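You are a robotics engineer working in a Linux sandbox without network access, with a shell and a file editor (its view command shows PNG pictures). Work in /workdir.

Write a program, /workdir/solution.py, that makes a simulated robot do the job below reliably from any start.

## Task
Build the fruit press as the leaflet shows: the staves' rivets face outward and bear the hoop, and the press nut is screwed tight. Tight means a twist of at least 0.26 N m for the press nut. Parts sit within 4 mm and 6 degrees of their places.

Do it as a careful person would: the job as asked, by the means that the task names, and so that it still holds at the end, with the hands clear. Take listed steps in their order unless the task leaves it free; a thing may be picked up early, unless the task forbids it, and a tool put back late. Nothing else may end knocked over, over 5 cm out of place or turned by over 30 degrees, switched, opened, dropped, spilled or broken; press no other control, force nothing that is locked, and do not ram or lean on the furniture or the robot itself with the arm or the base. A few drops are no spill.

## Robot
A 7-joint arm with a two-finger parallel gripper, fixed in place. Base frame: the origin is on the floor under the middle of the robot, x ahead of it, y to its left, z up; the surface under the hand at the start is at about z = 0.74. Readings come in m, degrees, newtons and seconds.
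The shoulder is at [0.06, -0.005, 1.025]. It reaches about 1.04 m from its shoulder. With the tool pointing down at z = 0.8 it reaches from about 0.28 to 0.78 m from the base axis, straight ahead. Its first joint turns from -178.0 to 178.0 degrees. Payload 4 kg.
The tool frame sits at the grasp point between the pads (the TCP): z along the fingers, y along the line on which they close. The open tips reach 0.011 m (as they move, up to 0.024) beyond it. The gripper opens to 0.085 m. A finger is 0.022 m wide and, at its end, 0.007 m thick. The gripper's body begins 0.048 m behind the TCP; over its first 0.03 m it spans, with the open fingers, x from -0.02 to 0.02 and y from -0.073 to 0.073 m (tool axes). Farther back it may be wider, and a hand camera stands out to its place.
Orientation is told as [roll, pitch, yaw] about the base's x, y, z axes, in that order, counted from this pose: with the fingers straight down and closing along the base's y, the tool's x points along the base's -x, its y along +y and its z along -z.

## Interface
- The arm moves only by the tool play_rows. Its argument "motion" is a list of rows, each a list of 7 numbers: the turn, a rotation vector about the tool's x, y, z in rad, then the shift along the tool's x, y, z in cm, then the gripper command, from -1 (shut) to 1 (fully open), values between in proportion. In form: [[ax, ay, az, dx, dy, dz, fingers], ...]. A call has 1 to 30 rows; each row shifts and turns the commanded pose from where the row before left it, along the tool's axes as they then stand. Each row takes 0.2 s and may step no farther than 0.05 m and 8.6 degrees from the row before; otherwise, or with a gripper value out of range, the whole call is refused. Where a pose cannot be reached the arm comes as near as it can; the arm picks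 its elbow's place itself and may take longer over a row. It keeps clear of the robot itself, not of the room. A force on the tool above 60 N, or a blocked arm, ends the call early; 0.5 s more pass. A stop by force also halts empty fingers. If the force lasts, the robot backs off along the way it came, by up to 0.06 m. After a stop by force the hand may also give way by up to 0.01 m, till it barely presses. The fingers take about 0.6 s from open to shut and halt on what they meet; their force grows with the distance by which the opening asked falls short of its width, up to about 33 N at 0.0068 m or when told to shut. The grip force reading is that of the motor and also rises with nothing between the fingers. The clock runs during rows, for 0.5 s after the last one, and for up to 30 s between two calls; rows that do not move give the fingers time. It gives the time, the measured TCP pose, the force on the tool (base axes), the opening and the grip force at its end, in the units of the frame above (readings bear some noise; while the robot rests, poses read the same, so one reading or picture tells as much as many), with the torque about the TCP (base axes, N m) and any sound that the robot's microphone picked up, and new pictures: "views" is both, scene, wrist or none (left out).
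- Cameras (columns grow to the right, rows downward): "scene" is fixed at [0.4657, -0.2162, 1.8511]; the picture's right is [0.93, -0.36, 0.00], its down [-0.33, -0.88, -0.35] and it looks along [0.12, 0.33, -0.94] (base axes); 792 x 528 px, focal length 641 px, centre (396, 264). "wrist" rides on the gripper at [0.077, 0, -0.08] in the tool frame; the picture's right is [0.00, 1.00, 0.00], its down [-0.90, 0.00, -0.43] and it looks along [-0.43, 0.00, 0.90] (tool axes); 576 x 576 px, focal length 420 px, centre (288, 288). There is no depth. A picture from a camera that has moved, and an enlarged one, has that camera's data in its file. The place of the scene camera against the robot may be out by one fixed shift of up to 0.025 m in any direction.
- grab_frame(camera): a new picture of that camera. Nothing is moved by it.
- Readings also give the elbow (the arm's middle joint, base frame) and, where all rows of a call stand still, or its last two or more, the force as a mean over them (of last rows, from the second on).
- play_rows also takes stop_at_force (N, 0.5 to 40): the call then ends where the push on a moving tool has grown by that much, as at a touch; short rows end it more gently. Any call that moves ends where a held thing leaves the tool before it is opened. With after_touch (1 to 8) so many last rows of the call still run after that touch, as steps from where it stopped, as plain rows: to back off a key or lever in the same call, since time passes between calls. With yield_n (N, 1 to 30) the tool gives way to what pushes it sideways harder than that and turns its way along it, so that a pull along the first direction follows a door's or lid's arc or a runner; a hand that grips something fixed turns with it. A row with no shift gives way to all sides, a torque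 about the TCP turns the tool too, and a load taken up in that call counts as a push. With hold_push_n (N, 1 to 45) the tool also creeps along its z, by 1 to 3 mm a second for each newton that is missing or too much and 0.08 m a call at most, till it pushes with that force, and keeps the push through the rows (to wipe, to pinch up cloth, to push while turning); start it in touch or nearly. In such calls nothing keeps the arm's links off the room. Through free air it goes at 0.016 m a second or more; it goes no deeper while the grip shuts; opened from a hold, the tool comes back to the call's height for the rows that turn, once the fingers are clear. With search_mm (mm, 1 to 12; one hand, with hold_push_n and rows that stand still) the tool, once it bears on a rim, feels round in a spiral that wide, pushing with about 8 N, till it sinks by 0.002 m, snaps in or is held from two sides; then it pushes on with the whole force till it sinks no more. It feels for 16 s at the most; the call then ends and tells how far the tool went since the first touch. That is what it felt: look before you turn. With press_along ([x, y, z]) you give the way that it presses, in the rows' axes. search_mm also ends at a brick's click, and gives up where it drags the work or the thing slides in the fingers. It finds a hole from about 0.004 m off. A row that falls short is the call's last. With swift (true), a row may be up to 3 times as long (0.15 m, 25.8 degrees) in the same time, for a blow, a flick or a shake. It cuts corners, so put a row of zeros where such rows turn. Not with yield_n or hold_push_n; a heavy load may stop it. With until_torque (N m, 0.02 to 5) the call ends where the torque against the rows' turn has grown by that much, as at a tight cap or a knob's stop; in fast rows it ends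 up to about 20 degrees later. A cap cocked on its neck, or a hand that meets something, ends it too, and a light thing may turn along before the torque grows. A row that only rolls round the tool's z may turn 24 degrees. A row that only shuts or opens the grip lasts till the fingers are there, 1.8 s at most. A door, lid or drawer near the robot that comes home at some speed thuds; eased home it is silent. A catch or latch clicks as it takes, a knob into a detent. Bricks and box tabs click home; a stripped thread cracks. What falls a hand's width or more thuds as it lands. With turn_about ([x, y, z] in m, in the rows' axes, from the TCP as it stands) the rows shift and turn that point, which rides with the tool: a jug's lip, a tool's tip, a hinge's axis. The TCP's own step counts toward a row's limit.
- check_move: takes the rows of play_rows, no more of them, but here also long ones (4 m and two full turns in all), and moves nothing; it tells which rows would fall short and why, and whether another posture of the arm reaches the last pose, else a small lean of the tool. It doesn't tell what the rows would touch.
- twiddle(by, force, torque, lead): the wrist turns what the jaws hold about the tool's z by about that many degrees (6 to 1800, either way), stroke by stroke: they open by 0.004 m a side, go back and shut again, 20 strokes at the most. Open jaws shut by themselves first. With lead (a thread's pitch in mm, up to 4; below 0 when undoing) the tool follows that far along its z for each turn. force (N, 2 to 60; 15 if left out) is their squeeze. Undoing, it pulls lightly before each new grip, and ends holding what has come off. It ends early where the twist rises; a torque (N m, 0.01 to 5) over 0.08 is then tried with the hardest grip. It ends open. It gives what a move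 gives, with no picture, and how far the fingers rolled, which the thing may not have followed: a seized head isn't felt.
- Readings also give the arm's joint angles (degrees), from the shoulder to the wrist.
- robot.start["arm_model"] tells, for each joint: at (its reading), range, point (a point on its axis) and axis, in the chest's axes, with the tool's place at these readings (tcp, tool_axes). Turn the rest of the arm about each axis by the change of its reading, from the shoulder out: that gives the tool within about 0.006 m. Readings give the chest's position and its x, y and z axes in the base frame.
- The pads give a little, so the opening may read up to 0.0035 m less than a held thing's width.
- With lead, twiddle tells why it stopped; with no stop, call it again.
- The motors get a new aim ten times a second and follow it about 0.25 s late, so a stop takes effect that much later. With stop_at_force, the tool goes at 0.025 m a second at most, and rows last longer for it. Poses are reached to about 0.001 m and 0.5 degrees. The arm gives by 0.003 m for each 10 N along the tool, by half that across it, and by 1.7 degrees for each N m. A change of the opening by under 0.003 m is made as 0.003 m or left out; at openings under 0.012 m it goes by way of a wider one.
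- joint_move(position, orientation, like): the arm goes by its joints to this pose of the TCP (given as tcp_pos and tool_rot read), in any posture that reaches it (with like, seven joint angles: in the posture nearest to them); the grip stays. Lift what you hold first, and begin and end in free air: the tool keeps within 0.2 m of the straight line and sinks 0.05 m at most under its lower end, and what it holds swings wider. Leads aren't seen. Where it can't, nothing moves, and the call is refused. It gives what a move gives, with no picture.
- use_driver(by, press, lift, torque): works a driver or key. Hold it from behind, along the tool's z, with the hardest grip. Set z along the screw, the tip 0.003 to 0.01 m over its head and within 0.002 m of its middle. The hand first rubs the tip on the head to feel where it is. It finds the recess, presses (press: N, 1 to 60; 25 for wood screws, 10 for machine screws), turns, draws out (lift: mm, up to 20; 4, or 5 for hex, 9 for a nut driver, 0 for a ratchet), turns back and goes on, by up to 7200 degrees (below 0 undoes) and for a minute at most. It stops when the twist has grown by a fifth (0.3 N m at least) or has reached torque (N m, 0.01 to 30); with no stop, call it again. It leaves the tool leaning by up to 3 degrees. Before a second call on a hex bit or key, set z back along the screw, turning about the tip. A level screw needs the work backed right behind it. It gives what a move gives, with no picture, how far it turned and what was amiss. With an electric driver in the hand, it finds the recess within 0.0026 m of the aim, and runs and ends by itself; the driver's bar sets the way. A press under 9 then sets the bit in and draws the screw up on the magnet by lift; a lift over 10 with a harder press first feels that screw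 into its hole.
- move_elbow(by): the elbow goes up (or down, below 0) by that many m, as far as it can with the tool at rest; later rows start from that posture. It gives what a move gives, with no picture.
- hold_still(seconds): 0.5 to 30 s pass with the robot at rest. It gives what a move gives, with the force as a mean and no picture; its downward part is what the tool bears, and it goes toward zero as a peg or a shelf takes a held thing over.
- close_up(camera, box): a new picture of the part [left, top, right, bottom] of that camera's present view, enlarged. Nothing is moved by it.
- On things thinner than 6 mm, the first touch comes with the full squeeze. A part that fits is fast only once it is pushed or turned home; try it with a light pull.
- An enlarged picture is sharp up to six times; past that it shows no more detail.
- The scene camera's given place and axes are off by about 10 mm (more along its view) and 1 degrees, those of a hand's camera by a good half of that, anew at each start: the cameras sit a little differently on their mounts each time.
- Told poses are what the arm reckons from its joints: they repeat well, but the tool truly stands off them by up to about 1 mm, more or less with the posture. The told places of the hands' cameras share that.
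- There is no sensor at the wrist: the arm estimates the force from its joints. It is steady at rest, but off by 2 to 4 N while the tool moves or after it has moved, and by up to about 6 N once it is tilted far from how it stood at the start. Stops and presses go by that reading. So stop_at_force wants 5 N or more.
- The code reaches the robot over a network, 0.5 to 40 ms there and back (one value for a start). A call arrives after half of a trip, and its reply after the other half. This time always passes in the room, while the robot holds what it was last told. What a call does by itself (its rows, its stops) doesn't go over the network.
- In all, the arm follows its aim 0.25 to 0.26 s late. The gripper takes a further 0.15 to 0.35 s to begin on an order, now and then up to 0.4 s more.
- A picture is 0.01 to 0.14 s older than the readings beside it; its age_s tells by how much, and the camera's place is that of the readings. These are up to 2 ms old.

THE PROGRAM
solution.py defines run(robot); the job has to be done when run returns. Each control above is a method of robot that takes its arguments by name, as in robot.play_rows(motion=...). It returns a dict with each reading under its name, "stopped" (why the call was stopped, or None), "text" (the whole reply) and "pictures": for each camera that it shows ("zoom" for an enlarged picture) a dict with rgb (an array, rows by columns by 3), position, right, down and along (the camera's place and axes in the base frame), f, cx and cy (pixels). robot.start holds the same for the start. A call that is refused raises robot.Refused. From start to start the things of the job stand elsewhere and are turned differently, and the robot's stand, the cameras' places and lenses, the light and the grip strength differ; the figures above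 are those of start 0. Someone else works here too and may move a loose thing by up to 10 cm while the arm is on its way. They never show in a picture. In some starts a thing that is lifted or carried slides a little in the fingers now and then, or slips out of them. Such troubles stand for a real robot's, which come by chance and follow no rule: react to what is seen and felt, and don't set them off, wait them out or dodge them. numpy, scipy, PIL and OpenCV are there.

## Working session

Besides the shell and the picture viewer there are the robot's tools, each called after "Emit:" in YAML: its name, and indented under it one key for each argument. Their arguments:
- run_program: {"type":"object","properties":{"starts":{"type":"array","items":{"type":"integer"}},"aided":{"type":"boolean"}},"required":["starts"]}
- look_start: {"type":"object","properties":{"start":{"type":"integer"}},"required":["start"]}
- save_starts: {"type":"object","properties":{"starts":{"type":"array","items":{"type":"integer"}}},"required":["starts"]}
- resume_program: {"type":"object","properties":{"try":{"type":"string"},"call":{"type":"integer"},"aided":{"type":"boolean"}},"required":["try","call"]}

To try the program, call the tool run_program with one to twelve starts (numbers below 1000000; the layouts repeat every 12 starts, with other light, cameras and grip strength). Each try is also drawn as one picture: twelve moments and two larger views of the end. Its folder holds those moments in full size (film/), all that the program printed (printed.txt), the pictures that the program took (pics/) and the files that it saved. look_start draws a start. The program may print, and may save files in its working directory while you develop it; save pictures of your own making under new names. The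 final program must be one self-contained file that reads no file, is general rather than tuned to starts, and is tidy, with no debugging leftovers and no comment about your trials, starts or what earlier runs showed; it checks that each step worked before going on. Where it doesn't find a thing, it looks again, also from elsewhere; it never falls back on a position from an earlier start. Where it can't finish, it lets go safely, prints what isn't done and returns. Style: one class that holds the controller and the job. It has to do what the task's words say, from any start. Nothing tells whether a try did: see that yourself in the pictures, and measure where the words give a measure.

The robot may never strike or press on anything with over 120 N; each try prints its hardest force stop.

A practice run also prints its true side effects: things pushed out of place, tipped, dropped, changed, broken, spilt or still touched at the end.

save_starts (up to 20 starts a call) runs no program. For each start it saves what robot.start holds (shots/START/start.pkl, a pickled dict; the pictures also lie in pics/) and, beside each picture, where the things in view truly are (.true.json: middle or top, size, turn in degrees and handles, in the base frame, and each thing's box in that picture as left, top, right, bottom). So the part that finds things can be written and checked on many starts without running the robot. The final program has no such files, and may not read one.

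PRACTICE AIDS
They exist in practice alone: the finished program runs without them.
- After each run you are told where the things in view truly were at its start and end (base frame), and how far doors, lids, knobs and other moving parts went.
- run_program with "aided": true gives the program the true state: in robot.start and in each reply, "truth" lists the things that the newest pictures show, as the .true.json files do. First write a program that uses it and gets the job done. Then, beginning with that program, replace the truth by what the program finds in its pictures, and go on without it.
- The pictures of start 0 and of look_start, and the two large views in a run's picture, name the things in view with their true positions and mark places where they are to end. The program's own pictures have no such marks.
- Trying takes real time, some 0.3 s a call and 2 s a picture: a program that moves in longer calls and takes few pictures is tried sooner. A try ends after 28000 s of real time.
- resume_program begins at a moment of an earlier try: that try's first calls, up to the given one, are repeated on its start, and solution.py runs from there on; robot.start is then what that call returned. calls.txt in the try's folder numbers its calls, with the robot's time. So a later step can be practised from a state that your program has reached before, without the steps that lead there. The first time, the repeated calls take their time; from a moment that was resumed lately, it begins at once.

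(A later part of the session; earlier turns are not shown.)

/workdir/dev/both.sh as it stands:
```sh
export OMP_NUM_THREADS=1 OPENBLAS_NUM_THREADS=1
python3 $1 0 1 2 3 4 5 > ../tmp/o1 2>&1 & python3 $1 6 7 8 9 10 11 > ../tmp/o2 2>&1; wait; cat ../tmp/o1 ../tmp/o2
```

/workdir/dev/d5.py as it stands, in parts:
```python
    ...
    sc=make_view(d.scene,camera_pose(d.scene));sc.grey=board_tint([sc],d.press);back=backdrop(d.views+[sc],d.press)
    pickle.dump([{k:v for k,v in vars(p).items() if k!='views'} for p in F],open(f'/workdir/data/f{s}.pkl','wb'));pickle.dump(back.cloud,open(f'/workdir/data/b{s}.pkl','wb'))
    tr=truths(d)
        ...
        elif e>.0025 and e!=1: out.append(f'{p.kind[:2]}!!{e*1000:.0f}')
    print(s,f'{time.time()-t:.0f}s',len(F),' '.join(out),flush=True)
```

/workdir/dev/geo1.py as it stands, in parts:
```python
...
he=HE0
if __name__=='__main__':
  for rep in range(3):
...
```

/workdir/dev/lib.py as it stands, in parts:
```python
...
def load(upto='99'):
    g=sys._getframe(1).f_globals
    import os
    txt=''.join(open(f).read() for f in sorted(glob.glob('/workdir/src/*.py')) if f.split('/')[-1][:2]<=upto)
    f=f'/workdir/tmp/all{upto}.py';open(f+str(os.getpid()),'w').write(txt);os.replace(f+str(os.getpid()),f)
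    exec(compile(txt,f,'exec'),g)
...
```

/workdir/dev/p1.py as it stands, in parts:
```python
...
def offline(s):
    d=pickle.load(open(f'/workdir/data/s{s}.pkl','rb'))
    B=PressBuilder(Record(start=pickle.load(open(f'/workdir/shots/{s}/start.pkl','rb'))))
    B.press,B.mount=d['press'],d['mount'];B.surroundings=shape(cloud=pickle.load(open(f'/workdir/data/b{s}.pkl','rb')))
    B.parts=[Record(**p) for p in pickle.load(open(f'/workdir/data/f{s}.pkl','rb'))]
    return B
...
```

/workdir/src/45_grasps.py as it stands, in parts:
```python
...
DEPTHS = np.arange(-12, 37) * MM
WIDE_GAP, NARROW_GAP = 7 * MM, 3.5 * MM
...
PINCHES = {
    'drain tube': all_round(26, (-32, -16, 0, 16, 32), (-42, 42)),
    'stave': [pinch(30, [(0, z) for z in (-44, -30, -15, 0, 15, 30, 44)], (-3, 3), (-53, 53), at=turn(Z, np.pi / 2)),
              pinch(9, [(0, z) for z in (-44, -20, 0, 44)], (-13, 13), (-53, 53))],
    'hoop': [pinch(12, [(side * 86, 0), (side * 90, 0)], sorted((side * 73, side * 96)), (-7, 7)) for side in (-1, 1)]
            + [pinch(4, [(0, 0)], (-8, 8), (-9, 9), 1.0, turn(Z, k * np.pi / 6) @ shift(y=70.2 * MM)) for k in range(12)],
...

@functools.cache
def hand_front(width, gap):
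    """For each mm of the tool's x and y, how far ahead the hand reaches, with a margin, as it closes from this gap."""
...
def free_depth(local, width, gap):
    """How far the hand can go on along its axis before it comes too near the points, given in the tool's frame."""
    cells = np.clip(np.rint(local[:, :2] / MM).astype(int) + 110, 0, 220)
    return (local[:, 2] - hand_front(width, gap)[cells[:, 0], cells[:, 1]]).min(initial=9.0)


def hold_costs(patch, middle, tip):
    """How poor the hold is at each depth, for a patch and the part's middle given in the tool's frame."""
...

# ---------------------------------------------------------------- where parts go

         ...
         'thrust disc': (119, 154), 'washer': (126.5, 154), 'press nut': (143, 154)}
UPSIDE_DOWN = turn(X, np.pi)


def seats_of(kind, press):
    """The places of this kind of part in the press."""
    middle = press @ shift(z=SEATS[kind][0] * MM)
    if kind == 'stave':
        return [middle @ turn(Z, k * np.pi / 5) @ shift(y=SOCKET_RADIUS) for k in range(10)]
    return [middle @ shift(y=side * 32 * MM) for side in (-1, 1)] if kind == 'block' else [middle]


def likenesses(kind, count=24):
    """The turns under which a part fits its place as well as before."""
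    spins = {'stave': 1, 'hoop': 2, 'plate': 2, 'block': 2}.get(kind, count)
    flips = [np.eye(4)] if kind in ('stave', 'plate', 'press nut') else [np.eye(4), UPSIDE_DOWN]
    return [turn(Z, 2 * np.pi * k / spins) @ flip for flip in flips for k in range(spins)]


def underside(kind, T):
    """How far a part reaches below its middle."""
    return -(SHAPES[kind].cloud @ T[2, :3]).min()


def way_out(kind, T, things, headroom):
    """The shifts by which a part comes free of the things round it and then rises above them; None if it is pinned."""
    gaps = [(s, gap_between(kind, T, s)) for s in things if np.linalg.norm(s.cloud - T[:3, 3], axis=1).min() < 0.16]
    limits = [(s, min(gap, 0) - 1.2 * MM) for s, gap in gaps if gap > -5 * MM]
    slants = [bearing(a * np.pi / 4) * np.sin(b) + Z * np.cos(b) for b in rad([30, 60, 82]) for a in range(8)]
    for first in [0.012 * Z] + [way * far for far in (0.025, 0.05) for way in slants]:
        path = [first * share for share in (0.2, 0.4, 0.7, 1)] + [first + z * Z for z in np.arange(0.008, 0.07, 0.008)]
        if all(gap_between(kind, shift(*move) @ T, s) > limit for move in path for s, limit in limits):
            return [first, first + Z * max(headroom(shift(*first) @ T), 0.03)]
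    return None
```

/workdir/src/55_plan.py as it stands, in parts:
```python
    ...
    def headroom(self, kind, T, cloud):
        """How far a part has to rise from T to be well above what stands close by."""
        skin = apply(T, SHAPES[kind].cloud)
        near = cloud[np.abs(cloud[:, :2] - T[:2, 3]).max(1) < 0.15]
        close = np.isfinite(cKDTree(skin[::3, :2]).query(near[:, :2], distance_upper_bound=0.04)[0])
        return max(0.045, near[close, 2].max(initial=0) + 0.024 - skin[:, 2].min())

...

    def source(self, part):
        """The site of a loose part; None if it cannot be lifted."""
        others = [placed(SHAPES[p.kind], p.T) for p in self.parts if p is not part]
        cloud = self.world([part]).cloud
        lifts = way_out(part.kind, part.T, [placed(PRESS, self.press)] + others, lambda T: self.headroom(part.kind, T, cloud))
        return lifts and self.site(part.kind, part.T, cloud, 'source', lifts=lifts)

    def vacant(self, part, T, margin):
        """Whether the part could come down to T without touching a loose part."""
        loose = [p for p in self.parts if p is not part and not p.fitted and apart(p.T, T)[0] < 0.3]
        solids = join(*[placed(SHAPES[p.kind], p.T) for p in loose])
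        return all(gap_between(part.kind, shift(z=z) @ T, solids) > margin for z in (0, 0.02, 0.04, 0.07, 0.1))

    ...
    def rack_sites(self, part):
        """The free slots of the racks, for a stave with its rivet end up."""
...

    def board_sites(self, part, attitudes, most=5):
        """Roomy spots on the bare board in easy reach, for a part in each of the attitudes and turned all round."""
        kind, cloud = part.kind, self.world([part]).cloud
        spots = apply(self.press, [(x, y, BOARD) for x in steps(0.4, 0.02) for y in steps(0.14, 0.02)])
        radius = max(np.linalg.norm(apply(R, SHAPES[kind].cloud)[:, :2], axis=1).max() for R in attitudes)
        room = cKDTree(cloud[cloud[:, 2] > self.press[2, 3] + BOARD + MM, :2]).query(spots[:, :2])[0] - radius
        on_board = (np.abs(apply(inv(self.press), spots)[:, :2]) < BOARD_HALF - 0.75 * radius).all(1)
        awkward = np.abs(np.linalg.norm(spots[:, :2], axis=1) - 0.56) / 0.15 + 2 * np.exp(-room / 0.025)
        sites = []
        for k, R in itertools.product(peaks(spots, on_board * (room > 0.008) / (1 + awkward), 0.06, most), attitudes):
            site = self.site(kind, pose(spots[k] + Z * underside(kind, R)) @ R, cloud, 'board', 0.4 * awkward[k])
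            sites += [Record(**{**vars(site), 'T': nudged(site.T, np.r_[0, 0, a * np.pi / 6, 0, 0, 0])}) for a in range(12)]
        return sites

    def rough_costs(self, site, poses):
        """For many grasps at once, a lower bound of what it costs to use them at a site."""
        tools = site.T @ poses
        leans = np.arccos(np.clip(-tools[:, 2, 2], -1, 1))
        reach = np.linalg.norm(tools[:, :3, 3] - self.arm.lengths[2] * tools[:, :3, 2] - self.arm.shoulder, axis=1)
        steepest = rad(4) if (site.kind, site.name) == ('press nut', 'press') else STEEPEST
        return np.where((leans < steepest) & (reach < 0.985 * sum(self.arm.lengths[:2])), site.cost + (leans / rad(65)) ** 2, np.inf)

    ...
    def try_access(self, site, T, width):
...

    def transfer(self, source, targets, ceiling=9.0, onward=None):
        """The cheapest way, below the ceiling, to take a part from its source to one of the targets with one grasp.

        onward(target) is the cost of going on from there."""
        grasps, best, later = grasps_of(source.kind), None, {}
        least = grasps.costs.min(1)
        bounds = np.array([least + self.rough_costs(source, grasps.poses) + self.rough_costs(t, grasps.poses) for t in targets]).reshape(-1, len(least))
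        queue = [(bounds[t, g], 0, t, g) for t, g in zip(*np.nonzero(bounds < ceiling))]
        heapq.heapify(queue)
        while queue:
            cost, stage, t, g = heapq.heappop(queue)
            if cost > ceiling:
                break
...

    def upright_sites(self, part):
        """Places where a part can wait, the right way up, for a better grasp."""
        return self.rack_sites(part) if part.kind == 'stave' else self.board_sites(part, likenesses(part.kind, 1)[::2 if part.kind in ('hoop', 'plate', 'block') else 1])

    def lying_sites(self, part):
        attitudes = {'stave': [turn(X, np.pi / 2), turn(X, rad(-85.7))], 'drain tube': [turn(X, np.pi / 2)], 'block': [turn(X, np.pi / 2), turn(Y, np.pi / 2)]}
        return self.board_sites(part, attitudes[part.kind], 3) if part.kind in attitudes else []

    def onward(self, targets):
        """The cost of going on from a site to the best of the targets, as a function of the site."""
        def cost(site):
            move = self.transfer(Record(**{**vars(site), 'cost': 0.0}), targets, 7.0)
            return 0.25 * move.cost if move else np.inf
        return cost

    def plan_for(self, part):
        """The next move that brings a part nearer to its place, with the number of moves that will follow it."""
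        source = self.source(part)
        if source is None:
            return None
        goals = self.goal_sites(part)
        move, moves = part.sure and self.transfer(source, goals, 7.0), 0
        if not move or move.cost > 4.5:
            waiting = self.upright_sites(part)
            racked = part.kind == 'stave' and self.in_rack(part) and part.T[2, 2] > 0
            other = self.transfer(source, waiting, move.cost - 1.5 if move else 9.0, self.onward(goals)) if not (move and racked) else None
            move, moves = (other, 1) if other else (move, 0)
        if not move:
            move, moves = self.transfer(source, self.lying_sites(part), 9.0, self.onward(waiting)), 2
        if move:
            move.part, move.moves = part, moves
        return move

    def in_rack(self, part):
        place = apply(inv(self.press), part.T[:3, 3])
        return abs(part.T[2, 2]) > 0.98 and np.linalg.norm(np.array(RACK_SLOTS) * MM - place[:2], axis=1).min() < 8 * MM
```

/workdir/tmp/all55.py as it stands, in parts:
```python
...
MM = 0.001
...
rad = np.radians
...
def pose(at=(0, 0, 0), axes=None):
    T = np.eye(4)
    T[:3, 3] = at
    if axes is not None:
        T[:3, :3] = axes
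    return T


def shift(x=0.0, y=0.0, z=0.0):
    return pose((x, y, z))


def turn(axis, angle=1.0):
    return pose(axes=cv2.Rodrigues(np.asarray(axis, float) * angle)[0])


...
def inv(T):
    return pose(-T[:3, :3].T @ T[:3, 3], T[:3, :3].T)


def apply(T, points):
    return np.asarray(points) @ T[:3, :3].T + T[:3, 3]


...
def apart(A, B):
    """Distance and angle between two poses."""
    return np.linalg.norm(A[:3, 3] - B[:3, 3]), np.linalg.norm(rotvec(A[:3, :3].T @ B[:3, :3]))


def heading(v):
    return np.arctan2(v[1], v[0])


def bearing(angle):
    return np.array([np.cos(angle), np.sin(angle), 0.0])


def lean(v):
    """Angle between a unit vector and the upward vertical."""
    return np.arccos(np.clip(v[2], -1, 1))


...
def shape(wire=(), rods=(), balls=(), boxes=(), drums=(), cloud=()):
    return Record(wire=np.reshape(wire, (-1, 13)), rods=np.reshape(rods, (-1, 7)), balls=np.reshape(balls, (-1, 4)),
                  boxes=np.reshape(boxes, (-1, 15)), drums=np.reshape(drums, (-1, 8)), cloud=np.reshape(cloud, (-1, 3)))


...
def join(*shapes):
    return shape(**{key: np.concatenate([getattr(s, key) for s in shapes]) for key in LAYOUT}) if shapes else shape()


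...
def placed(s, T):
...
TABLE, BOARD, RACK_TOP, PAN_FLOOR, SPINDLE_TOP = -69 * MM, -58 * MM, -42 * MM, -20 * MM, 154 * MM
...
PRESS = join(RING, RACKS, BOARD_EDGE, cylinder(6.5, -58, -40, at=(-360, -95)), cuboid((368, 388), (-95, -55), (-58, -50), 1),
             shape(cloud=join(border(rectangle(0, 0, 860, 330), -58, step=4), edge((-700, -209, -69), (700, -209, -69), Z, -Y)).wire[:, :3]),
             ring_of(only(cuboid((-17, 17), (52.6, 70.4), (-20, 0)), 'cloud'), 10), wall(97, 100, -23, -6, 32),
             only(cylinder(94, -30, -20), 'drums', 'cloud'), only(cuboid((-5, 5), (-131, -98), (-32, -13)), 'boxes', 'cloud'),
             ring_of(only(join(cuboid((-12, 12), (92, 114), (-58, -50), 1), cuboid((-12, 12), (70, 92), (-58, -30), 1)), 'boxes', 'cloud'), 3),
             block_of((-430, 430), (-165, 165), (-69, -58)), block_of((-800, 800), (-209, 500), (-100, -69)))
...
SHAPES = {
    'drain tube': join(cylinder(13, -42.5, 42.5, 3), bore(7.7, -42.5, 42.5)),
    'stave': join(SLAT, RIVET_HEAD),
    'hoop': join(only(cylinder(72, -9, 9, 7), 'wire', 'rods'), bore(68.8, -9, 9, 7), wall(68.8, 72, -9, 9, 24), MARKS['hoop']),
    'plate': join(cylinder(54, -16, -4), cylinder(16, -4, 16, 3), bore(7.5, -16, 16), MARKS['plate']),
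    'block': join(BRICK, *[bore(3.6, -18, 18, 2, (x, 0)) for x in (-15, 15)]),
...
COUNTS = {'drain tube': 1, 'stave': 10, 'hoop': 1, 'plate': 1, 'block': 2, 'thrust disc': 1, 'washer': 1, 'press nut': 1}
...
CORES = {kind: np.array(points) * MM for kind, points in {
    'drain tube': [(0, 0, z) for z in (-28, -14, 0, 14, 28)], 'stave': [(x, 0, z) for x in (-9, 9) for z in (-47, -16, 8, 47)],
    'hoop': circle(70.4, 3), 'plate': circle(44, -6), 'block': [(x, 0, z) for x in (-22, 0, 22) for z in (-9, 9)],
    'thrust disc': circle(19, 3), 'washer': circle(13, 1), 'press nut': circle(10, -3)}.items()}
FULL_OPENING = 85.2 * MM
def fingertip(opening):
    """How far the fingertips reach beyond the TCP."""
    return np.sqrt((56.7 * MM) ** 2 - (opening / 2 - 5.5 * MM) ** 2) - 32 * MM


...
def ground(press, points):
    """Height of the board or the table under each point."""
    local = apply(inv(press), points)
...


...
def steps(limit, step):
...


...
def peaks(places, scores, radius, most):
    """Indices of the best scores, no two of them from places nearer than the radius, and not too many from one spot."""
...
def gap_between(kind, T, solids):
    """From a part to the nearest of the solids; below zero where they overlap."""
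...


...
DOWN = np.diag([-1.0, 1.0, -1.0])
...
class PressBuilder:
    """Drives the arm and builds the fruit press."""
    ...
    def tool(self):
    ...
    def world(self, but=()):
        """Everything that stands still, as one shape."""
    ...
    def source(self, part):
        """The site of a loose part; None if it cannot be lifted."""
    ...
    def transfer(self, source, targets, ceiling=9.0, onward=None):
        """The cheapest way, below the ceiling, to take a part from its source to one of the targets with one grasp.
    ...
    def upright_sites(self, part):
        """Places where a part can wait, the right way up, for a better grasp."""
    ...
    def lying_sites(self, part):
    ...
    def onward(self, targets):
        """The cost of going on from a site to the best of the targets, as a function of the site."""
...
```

View /workdir/tmp/p2.png

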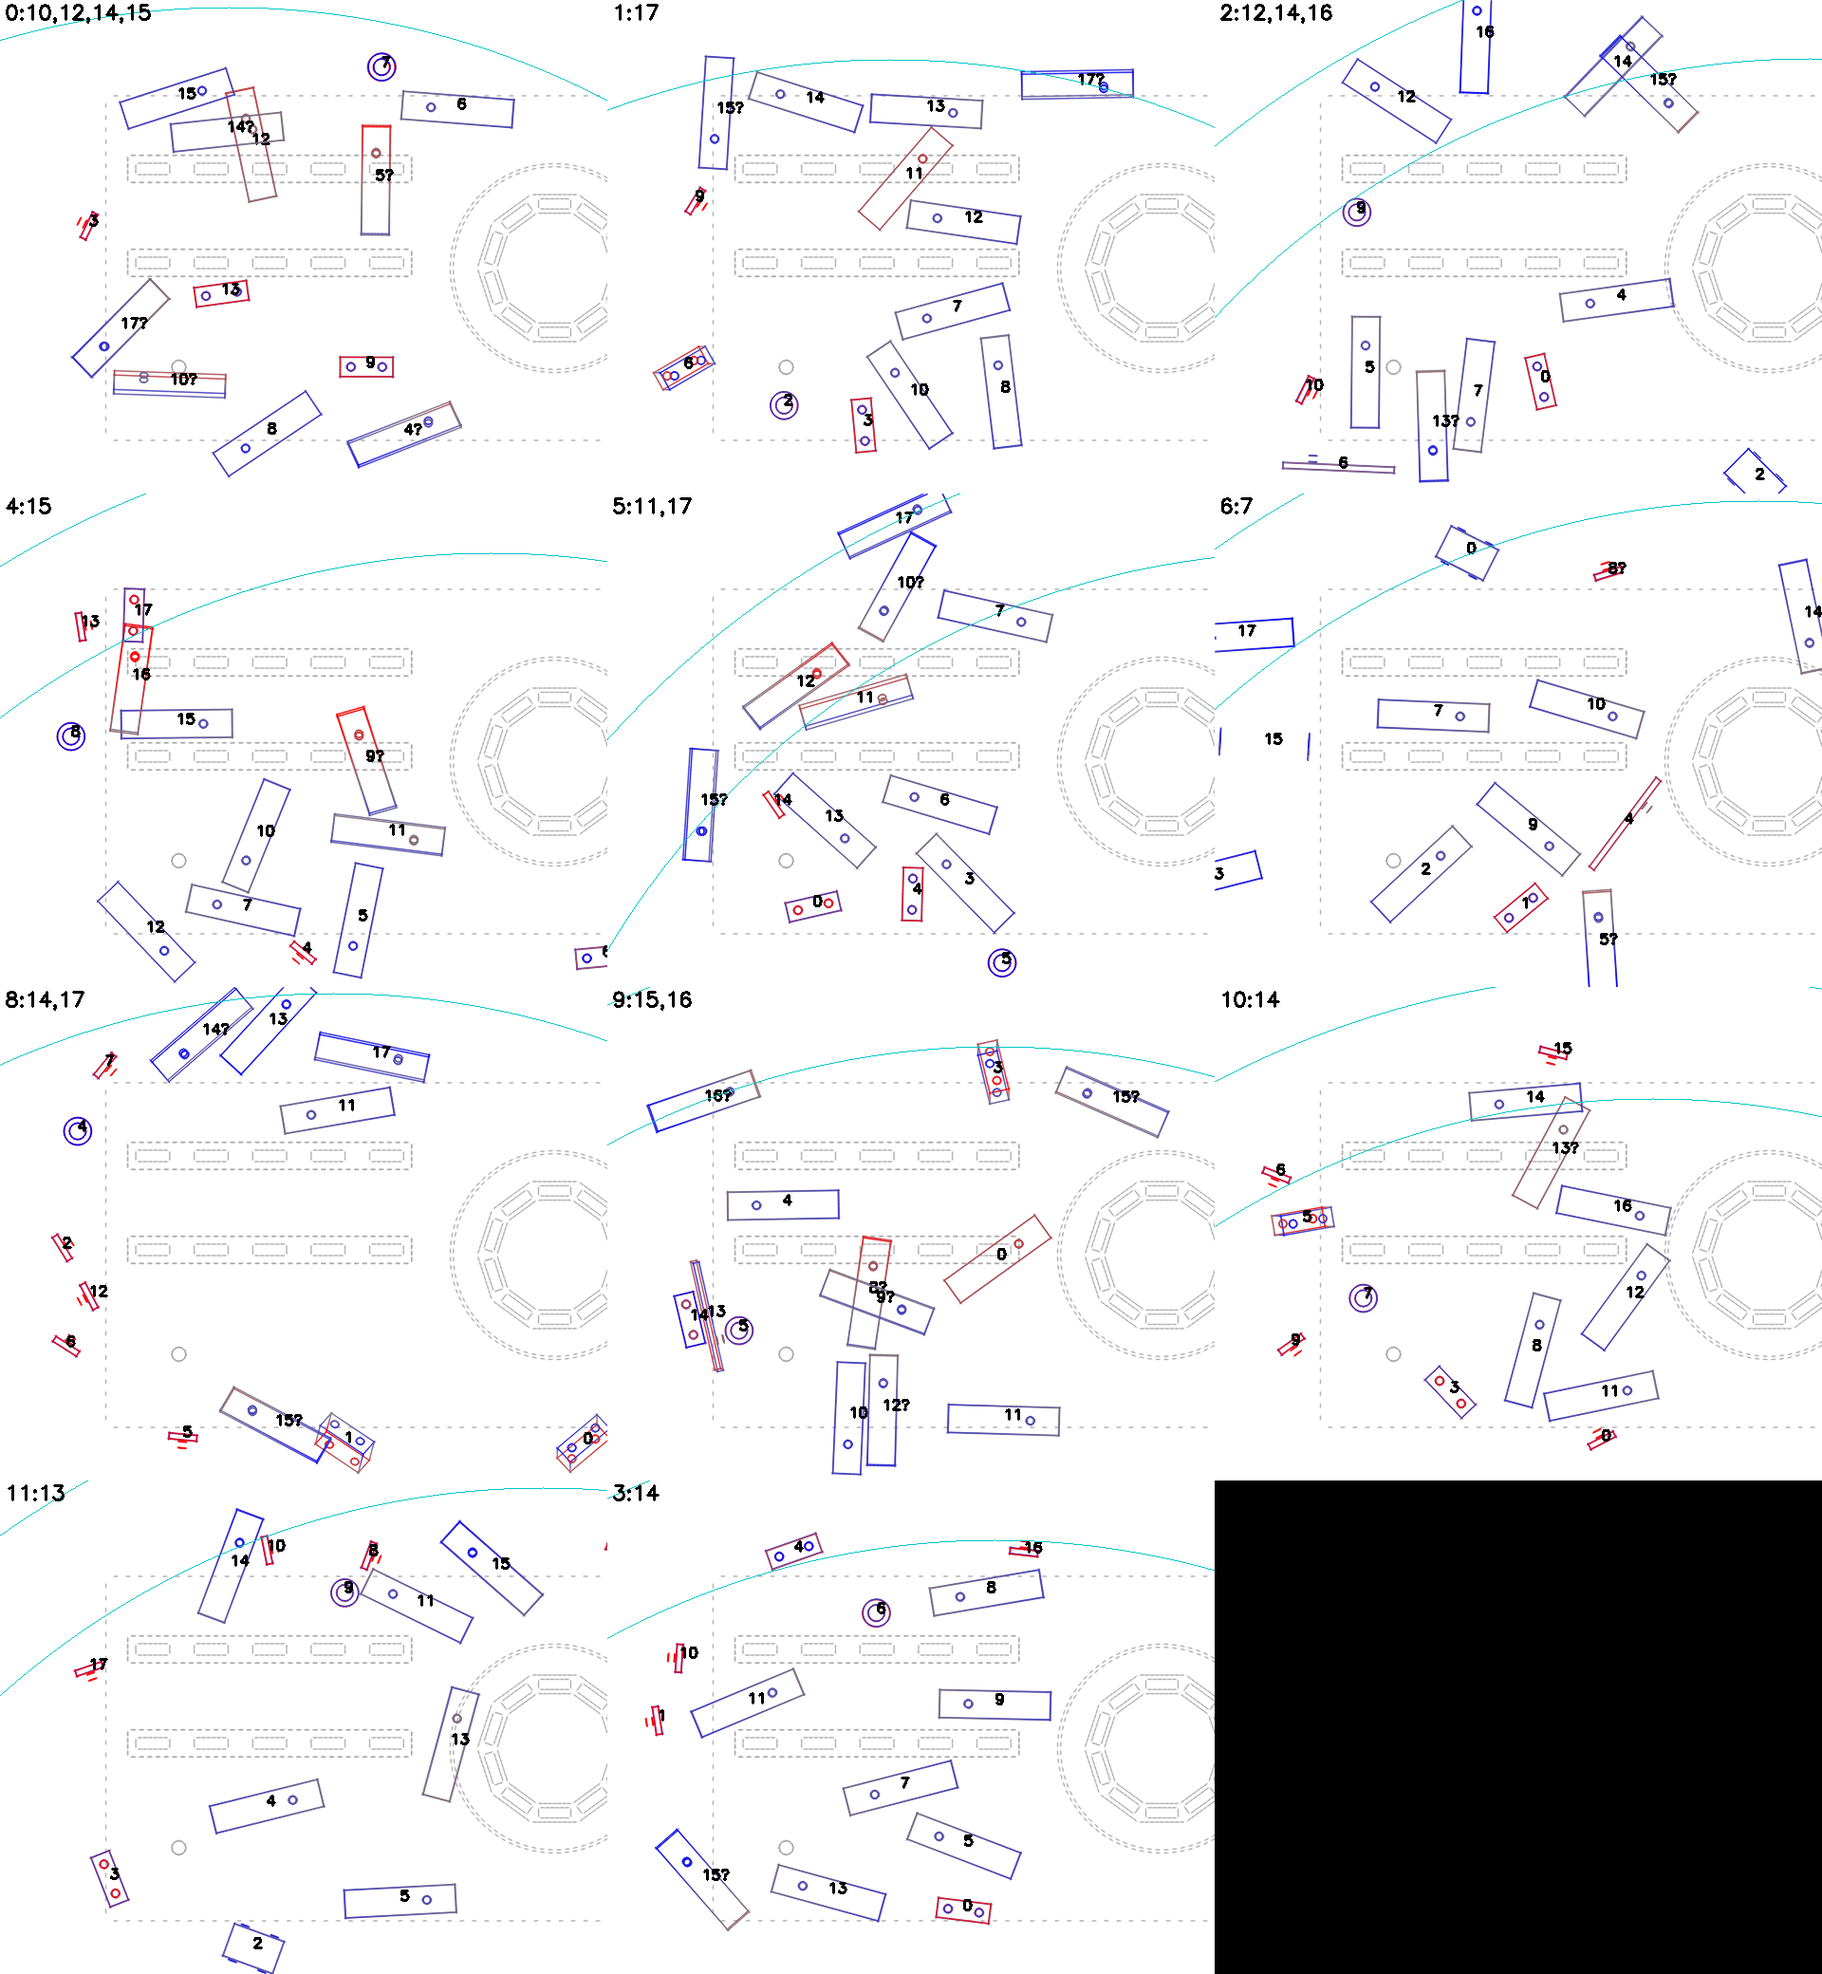

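```bash
cd /workdir/dev; cat > p4.py <<'EOF'
from p1 import *
for a in sys.argv[1:]:
    s,idx=a.split(':');idx=list(map(int,idx.split(',')))
    B=offline(int(s))
    keep=[B.parts[i] for i in idx];B.parts=[p for p in B.parts if p.kind not in('stave','drain tube') or any(p is k for k in keep)]
    for i,p in zip(idx,keep):
        src=B.source(p)
        if src is None: continue
        L=B.lying_sites(p);W=B.upright_sites(p)
        m=B.transfer(src,L,9.0);m2=B.transfer(src,L,9.0,B.onward(W))
        print(s,i,len(L),len(W),[np.round(apply(inv(B.press),l.T[:3,3]),2).tolist() for l in L[::24]],m and round(m.cost,1),m2 and round(m2.cost,1))
EOF
python3 p4.py 0:10,12,14,15 2:12,14,16
```

```text
0 10 48 18 [[-0.28, -0.12, -0.05], [0.38, 0.02, -0.05]] None None
0 12 24 20 [[0.38, 0.02, -0.05]] 2.9 None
0 15 24 18 [[0.38, 0.02, -0.05]] 3.1 None
2 12 24 20 [[0.12, 0.12, -0.05]] 2.6 None
2 14 24 20 [[0.12, 0.12, -0.05]] 3.4 None
2 16 24 20 [[0.12, 0.12, -0.05]] 2.0 None
```

```bash
cd /workdir; python3 - <<'EOF'
s=open('/workdir/src/45_grasps.py').read()
old=s[s.index("@functools.cache\ndef grasps_of"):s.index("# ---------------------------------------------------------------- where parts go")]
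new='''def grasp_table(kind, rows):
    """Poses in the part's frame, widths and costs at each depth of those grasps that the part itself leaves room for."""
    for grasp, width, costs in rows:
        costs[DEPTHS > free_depth(apply(inv(grasp), SHAPES[kind].cloud), width, WIDE_GAP)] = np.inf
    rows = [row for row in rows if row[2].min() < 6]
    return Record(poses=np.reshape([r[0] for r in rows], (-1, 4, 4)), widths=[r[1] for r in rows], costs=np.reshape([r[2] for r in rows], (-1, len(DEPTHS))))


@functools.cache
def grasps_of(kind):
    """The grasps that hold a part in a known way."""
    rows = []
    for p in PINCHES[kind]:
        for anchor, flip, k in itertools.product(p.anchors, (0, np.pi), range(24)):
            local = shift(*anchor) @ turn(Y, k * np.pi / 12) @ turn(Z, flip) @ shift(z=-fingertip(p.width))
            costs = hold_costs(apply(inv(local), p.patch), inv(p.at @ local)[:3, 3], fingertip(p.width))
            rows.append((p.at @ local, p.width, p.cost + costs))
    return grasp_table(kind, rows)


def level_jaws(at, azimuth, slant):
    """The tool's pose at a point, with its jaws level and its axis leaning by the slant."""
    return pose(at) @ turn(Z, azimuth) @ pose(axes=DOWN) @ turn(Y, slant)


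def rough_grasps(kind, T):
    """Grasps with level jaws that take a part as it happens to lie, and may turn it as they close."""
    skin, rows = apply(T, SHAPES[kind].cloud), []
    anchors = apply(T, [z * Z for z in ((-0.03, 0, 0.03) if kind in ('stave', 'drain tube') else (0,))])
    for anchor, k, slant in itertools.product(anchors, range(36), rad([-50, -35, -20, 0, 20, 35, 50])):
        G = level_jaws(anchor, k * np.pi / 18, slant)
        local = apply(inv(G), skin)
        across = local[np.abs(local[:, 0]) < 13 * MM, 1]
        width = np.ceil(np.ptp(across) / (5 * MM)) * 5 * MM
        if width + 2 * WIDE_GAP < FULL_OPENING:
            below = DEPTHS * np.cos(slant) + 11 * MM * abs(np.sin(slant))
            costs = width / 0.03 + np.linalg.norm(anchor - T[:3, 3]) / 0.06 + 3 * np.exp(-below / (4 * MM)) + below / 0.1
            rows.append((inv(T) @ G @ shift(0, across.min() + np.ptp(across) / 2, -fingertip(width)), width, np.where(below > 2.4 * MM, costs, np.inf)))
    return grasp_table(kind, rows)


def pressing_poses(kind, T):
    """Poses in which the shut fingers touch the top of a part, the better ones first."""
    skin, poses = apply(T, SHAPES[kind].cloud), []
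    for slant, spot, k in itertools.product(rad([0, 20, -20, 40, -40]), apply(T, np.r_[[np.zeros(3)], 0.75 * CORES[kind]]), range(12)):
        top = skin[np.linalg.norm(skin[:, :2] - spot[:2], axis=1) < 9 * MM, 2]
        if len(top):
            poses.append(level_jaws((*spot[:2], top.max()), k * np.pi / 6, slant) @ shift(np.sign(slant) * 11 * MM, 0, -fingertip(0)))
    return poses


'''
s=s.replace(old,new)
old=s[s.index("def way_out"):]
new='''def passable(kind, T, things, moves):
    """Whether a part can be shifted by each of the moves without running into the things, other than one that it is seated in."""
    for s in things:
        gap = gap_between(kind, T, s)
        if gap > -5 * MM and any(gap_between(kind, shift(*move) @ T, s) < min(gap, 0) - 1.2 * MM for move in moves):
            return False
    return True


def way_out(kind, T, things):
    """The shift after which a part can rise straight up from among the things; None if it is pinned."""
    slants = [bearing(a * np.pi / 4) * np.sin(b) + Z * np.cos(b) for b in rad([30, 60, 82]) for a in range(8)]
    for first in [0.012 * Z] + [way * far for far in (0.025, 0.05) for way in slants]:
        if passable(kind, T, things, [first * share for share in (0.2, 0.4, 0.7, 1)] + [first + z * Z for z in np.arange(0.008, 0.07, 0.008)]):
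            return first
    return None
'''
s=s.replace(old,new)
open('/workdir/src/45_grasps.py','w').write(s)

s=open('/workdir/src/55_plan.py').read()
old=s[s.index("    def source(self"):s.index("    def vacant")]
new='''    def things_near(self, part):
        return [placed(PRESS, self.press)] + [placed(SHAPES[p.kind], p.T) for p in self.parts if p is not part and apart(p.T, part.T)[0] < 0.22]

    def source(self, part, T):
        """The site from which a loose part is taken if it lies at T; None if it cannot be lifted there."""
        cloud, first = self.world([part]).cloud, way_out(part.kind, T, self.things_near(part))
        if first is None:
            return None
        rise = self.headroom(part.kind, shift(*first) @ T, cloud) - 0.012
        return self.site(part.kind, T, cloud, 'source', lifts=[first, first + rise * Z])

'''
s=s.replace(old,new)
old=s[s.index("    def board_sites"):s.index("    def rough_costs")]
new='''    def flat_sites(self, part, attitudes, margin=0.008):
        """Roomy spots on the bare board or table, in easy reach, for a part in each of the attitudes and turned all round."""
        kind, cloud, sites = part.kind, self.world([part]).cloud, []
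        spots = apply(self.press, [(x, y, 0) for x in steps(0.52, 0.02) for y in steps(0.2, 0.02) + 0.06])
        spots[:, 2] = ground(self.press, spots)
        obstacles = cKDTree(cloud[:, :2])
        for R, k in itertools.product(attitudes, range(12)):
            R = turn(Z, k * np.pi / 6) @ R
            outline_points = apply(R, SHAPES[kind].cloud)[::len(SHAPES[kind].cloud) // 30, :2]
            room = obstacles.query(spots[:, None, :2] + outline_points, distance_upper_bound=0.1)[0].min(1)
            awkward = np.abs(np.linalg.norm(spots[:, :2], axis=1) - 0.56) / 0.2 + 3 * np.exp(-room / 0.025) + (spots[:, 2] < self.press[2, 3] + BOARD) * 0.3
            for i in peaks(spots, (room > margin) / (1 + awkward), 0.12, 3):
                sites.append(self.site(kind, pose(spots[i] + Z * (underside(kind, R) + 3 * MM)) @ R, cloud, 'flat', 0.5 * awkward[i]))
        return sites

'''
s=s.replace(old,new)
s=s.replace("def transfer(self, source, targets, ceiling=9.0, onward=None):","def transfer(self, source, targets, ceiling, onward=None, grasps=None):").replace("grasps, best, later = grasps_of(source.kind), None, {}","grasps, later = grasps or grasps_of(source.kind), {}")
old=s[s.index("    def upright_sites"):s.index("    def in_rack")]
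new='''    def upright_sites(self, part):
        """Places where a part can wait, the right way up, for a better grasp."""
        if part.kind == 'stave':
            return self.rack_sites(part)
        return self.flat_sites(part, [UPSIDE_DOWN if part.T[2, 2] < 0 and part.kind not in ONE_WAY_UP else np.eye(4)])

    def lying_sites(self, part):
        return self.flat_sites(part, LYING.get(part.kind, []))

    def onward(self, targets, ceiling, otherwise=np.inf):
        """A function that tells what it costs to go on from a site to the best of the targets."""
        def cost(site):
            T = shift(z=-3 * MM * (site.name == 'flat')) @ site.T
            move = self.transfer(Record(**{**vars(site), 'T': T, 'cost': 0.0}), targets, ceiling)
            return 0.25 * move.cost if move else otherwise
        return cost

    def drag_for(self, part):
        """A short slide under the fingertips after which a part can be grasped."""
        things, cloud, spots = self.things_near(part), self.world([part]).cloud, self.flat_sites(part, [pose(axes=part.T[:3, :3])])
        for far, k in itertools.product((0.014, 0.028, 0.05), range(8)):
            slide = far * bearing(heading(part.T[:3, 2]) + k * np.pi / 4)
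            if not passable(part.kind, part.T, things, [slide * share for share in (0.25, 0.5, 0.75, 1, 1.15)]):
                continue
            after = [self.source(part, shift(*slide * share) @ part.T) for share in (0.8, 1.0)]
            if all(site and self.transfer(site, spots, 7.0, grasps=rough_grasps(part.kind, site.T)) for site in after):
                site = self.site(part.kind, part.T, cloud, 'drag', lifts=[slide])
                for T in pressing_poses(part.kind, part.T):
                    if (self.try_access(site, T, 0.0) or (0, 0))[1] > 1.5 * MM:
                        return Record(part=part, tool=T, slide=slide, way='drag')
        return None

    def next_move(self, parts):
        """The best move that brings one of the parts nearer to its place; None if there is none."""
        options = []
        for part in sorted(parts, key=lambda p: (p.setbacks // 2, not self.in_rack(p), -p.T[2, 3])):
            source = self.source(part, part.T)
            sites = [functools.cache(functools.partial(f, part)) for f in (self.goal_sites, self.upright_sites, self.lying_sites)]
            options += [(part, source, sites)] if source else []
        for stages in (((0, 4.0), (1, 4.5)), ((2, 5.5),), ((0, 8.0), (1, 8.0), (2, 9.0))):
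            for (part, source, sites), (stage, ceiling) in itertools.product(options, stages):
                onward = self.onward(sites[stage - 1](), stages[0][1] - 1.5 * (len(stages) < 2)) if stage else None
                move = (stage or part.sure) and self.transfer(source, sites[stage](), ceiling, onward)
                if move:
                    return Record(**vars(move), part=part, way='firm')
        for part, source, sites in options:
            spots = self.flat_sites(part, [pose(axes=part.T[:3, :3])], 0.02)
            move = self.transfer(source, spots, 12.0, self.onward(sites[1](), 4.0, 1.5), rough_grasps(part.kind, part.T))
            if move:
                return Record(**vars(move), part=part, way='rough')
        return next(filter(None, map(self.drag_for, parts)), None)

'''
s=s.replace(old,new)
open('/workdir/src/55_plan.py','w').write(s)
s=open('/workdir/src/45_grasps.py').read()
s=s.replace("UPSIDE_DOWN = turn(X, np.pi)\n","""UPSIDE_DOWN = turn(X, np.pi)
ONE_WAY_UP = ('stave', 'plate', 'press nut')
# How parts come to rest on their sides.
LYING = {'stave': [turn(X, np.pi / 2), turn(X, rad(-85.7))], 'drain tube': [turn(X, np.pi / 2)],
         'block': [turn(X, np.pi / 2), turn(Y, np.pi / 2)], 'press nut': [turn(X, np.pi / 2), turn(X, -np.pi / 2)]}
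""").replace("if kind in ('stave', 'plate', 'press nut') else [np.eye(4), UPSIDE_DOWN]","if kind in ONE_WAY_UP else [np.eye(4), UPSIDE_DOWN]")
open('/workdir/src/45_grasps.py','w').write(s)
EOF
cat > dev/p1.py <<'EOF'
from lib import *
load('55')
def offline(s):
    d=pickle.load(open(f'/workdir/data/s{s}.pkl','rb'))
    B=PressBuilder(Record(start=pickle.load(open(f'/workdir/shots/{s}/start.pkl','rb'))))
    B.press,B.mount=d['press'],d['mount'];B.surroundings=shape(cloud=pickle.load(open(f'/workdir/data/b{s}.pkl','rb')))
    B.parts=[Record(**p,setbacks=0) for p in pickle.load(open(f'/workdir/data/f{s}.pkl','rb'))]
    return B
def tell(B,m):
    if m.way=='drag': return f"drag {np.round(m.slide*1000)} l{np.degrees(lean(-m.tool[:3,2])):.0f}"
    a,b=m.part.T@m.grasp,m.target.T@m.grasp
    return f"{m.part.kind[:5]}>{m.target.name}{'' if m.way=='firm' else ' ROUGH'} c{m.cost:.1f} w{m.width*1000:.0f} g{m.gap*1000:.0f} l{np.degrees(lean(-a[:3,2])):.0f}/{np.degrees(lean(-b[:3,2])):.0f}"+('S' if m.source.lifts[0][2]<.99*np.linalg.norm(m.source.lifts[0]) else '')
if __name__=='__main__':
  for s in map(int,sys.argv[1:]):
    B=offline(s);out=[];n=0;t0=time.time()
    for kind in COUNTS:
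        for _ in range(45):
            todo=[p for p in B.parts if p.kind==kind and not p.fitted]
            if not todo: break
            t=time.time();m=B.next_move(todo)
            if not m:
                out.append(f'!!!{kind} x{len(todo)} {[(i,round(float(np.hypot(*p.T[:2,3])),2)) for i,p in enumerate(B.parts) if any(p is q for q in todo)]} {time.time()-t:.0f}s')
                for p,T in zip(todo,seats_of(kind,B.press)):p.T=T;p.fitted=True
                break
            n+=1
            if m.way!='firm' or m.cost>4 or time.time()-t>9: out.append(f"#{[p is m.part for p in B.parts].index(True)} "+tell(B,m)+f' {time.time()-t:.0f}s')
            if m.way=='drag': m.part.T=shift(*m.slide)@m.part.T;continue
            m.part.T=m.target.T;m.part.fitted=m.target.name=='press';m.part.sure=True
            if m.target.name=='flat':
                T=m.part.T
                if m.way=='rough' and kind=='stave':
                    R=LYING['stave'][int(T[2,1]<0)];R=turn(Z,heading(T[:3,2])-heading(R[:3,2]))@R
                    m.part.T=pose((*T[:2,3],ground(B.press,T[:3,3])+underside(kind,R)))@R
                else: m.part.T=shift(z=-.003)@T
    print(s,n,f'{time.time()-t0:.0f}s',' | '.join(out),flush=True)
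EOF
cd dev; timeout 570 sh both.sh p1.py
```

```text
0 31 36s #8 stave>rack c4.3 w30 g7 l30/60 1s | #14 stave>rack c5.7 w30 g4 l40/45 3s | #10 stave>flat ROUGH c2.5 w45 g7 l0/0 6s
1 32 29s #17 drag [19. 20.  0.] l20 6s | #17 stave>flat ROUGH c4.6 w45 g7 l20/20 3s
2 31 25s 
3 29 22s #11 stave>rack c4.4 w30 g4 l24/60 0s
4 30 32s #15 drag [-0. 14.  0.] l0 4s | #15 stave>flat ROUGH c4.3 w60 g7 l0/0 3s
5 27 16s #15 stave>rack c4.3 w30 g7 l50/45 1s | #11 stave>flat ROUGH c5.6 w30 g4 l35/35 3s | #17 stave>flat ROUGH c6.3 w70 g7 l35/35 2s
6 32 59s #10 stave>flat c4.4 w30 g4 l35/34 3s | !!!stave x1 [(7, 0.65)] 11s
7 27 16s #8 stave>flat c4.4 w30 g4 l45/45 2s
8 28 28s #14 stave>flat ROUGH c3.5 w35 g7 l20/20 5s | #17 drag [14. -3.  0.] l0 4s | #17 stave>flat ROUGH c4.6 w35 g7 l20/20 4s | #17 stave>rack c4.0 w30 g7 l30/60 0s
9 31 30s #15 stave>flat ROUGH c2.7 w35 g7 l0/0 4s | #16 stave>flat ROUGH c3.1 w50 g7 l20/20 2s
10 29 24s #14 stave>flat ROUGH c4.5 w40 g4 l20/20 2s
11 28 31s #13 drag [-24. -14.   0.] l20 6s
```

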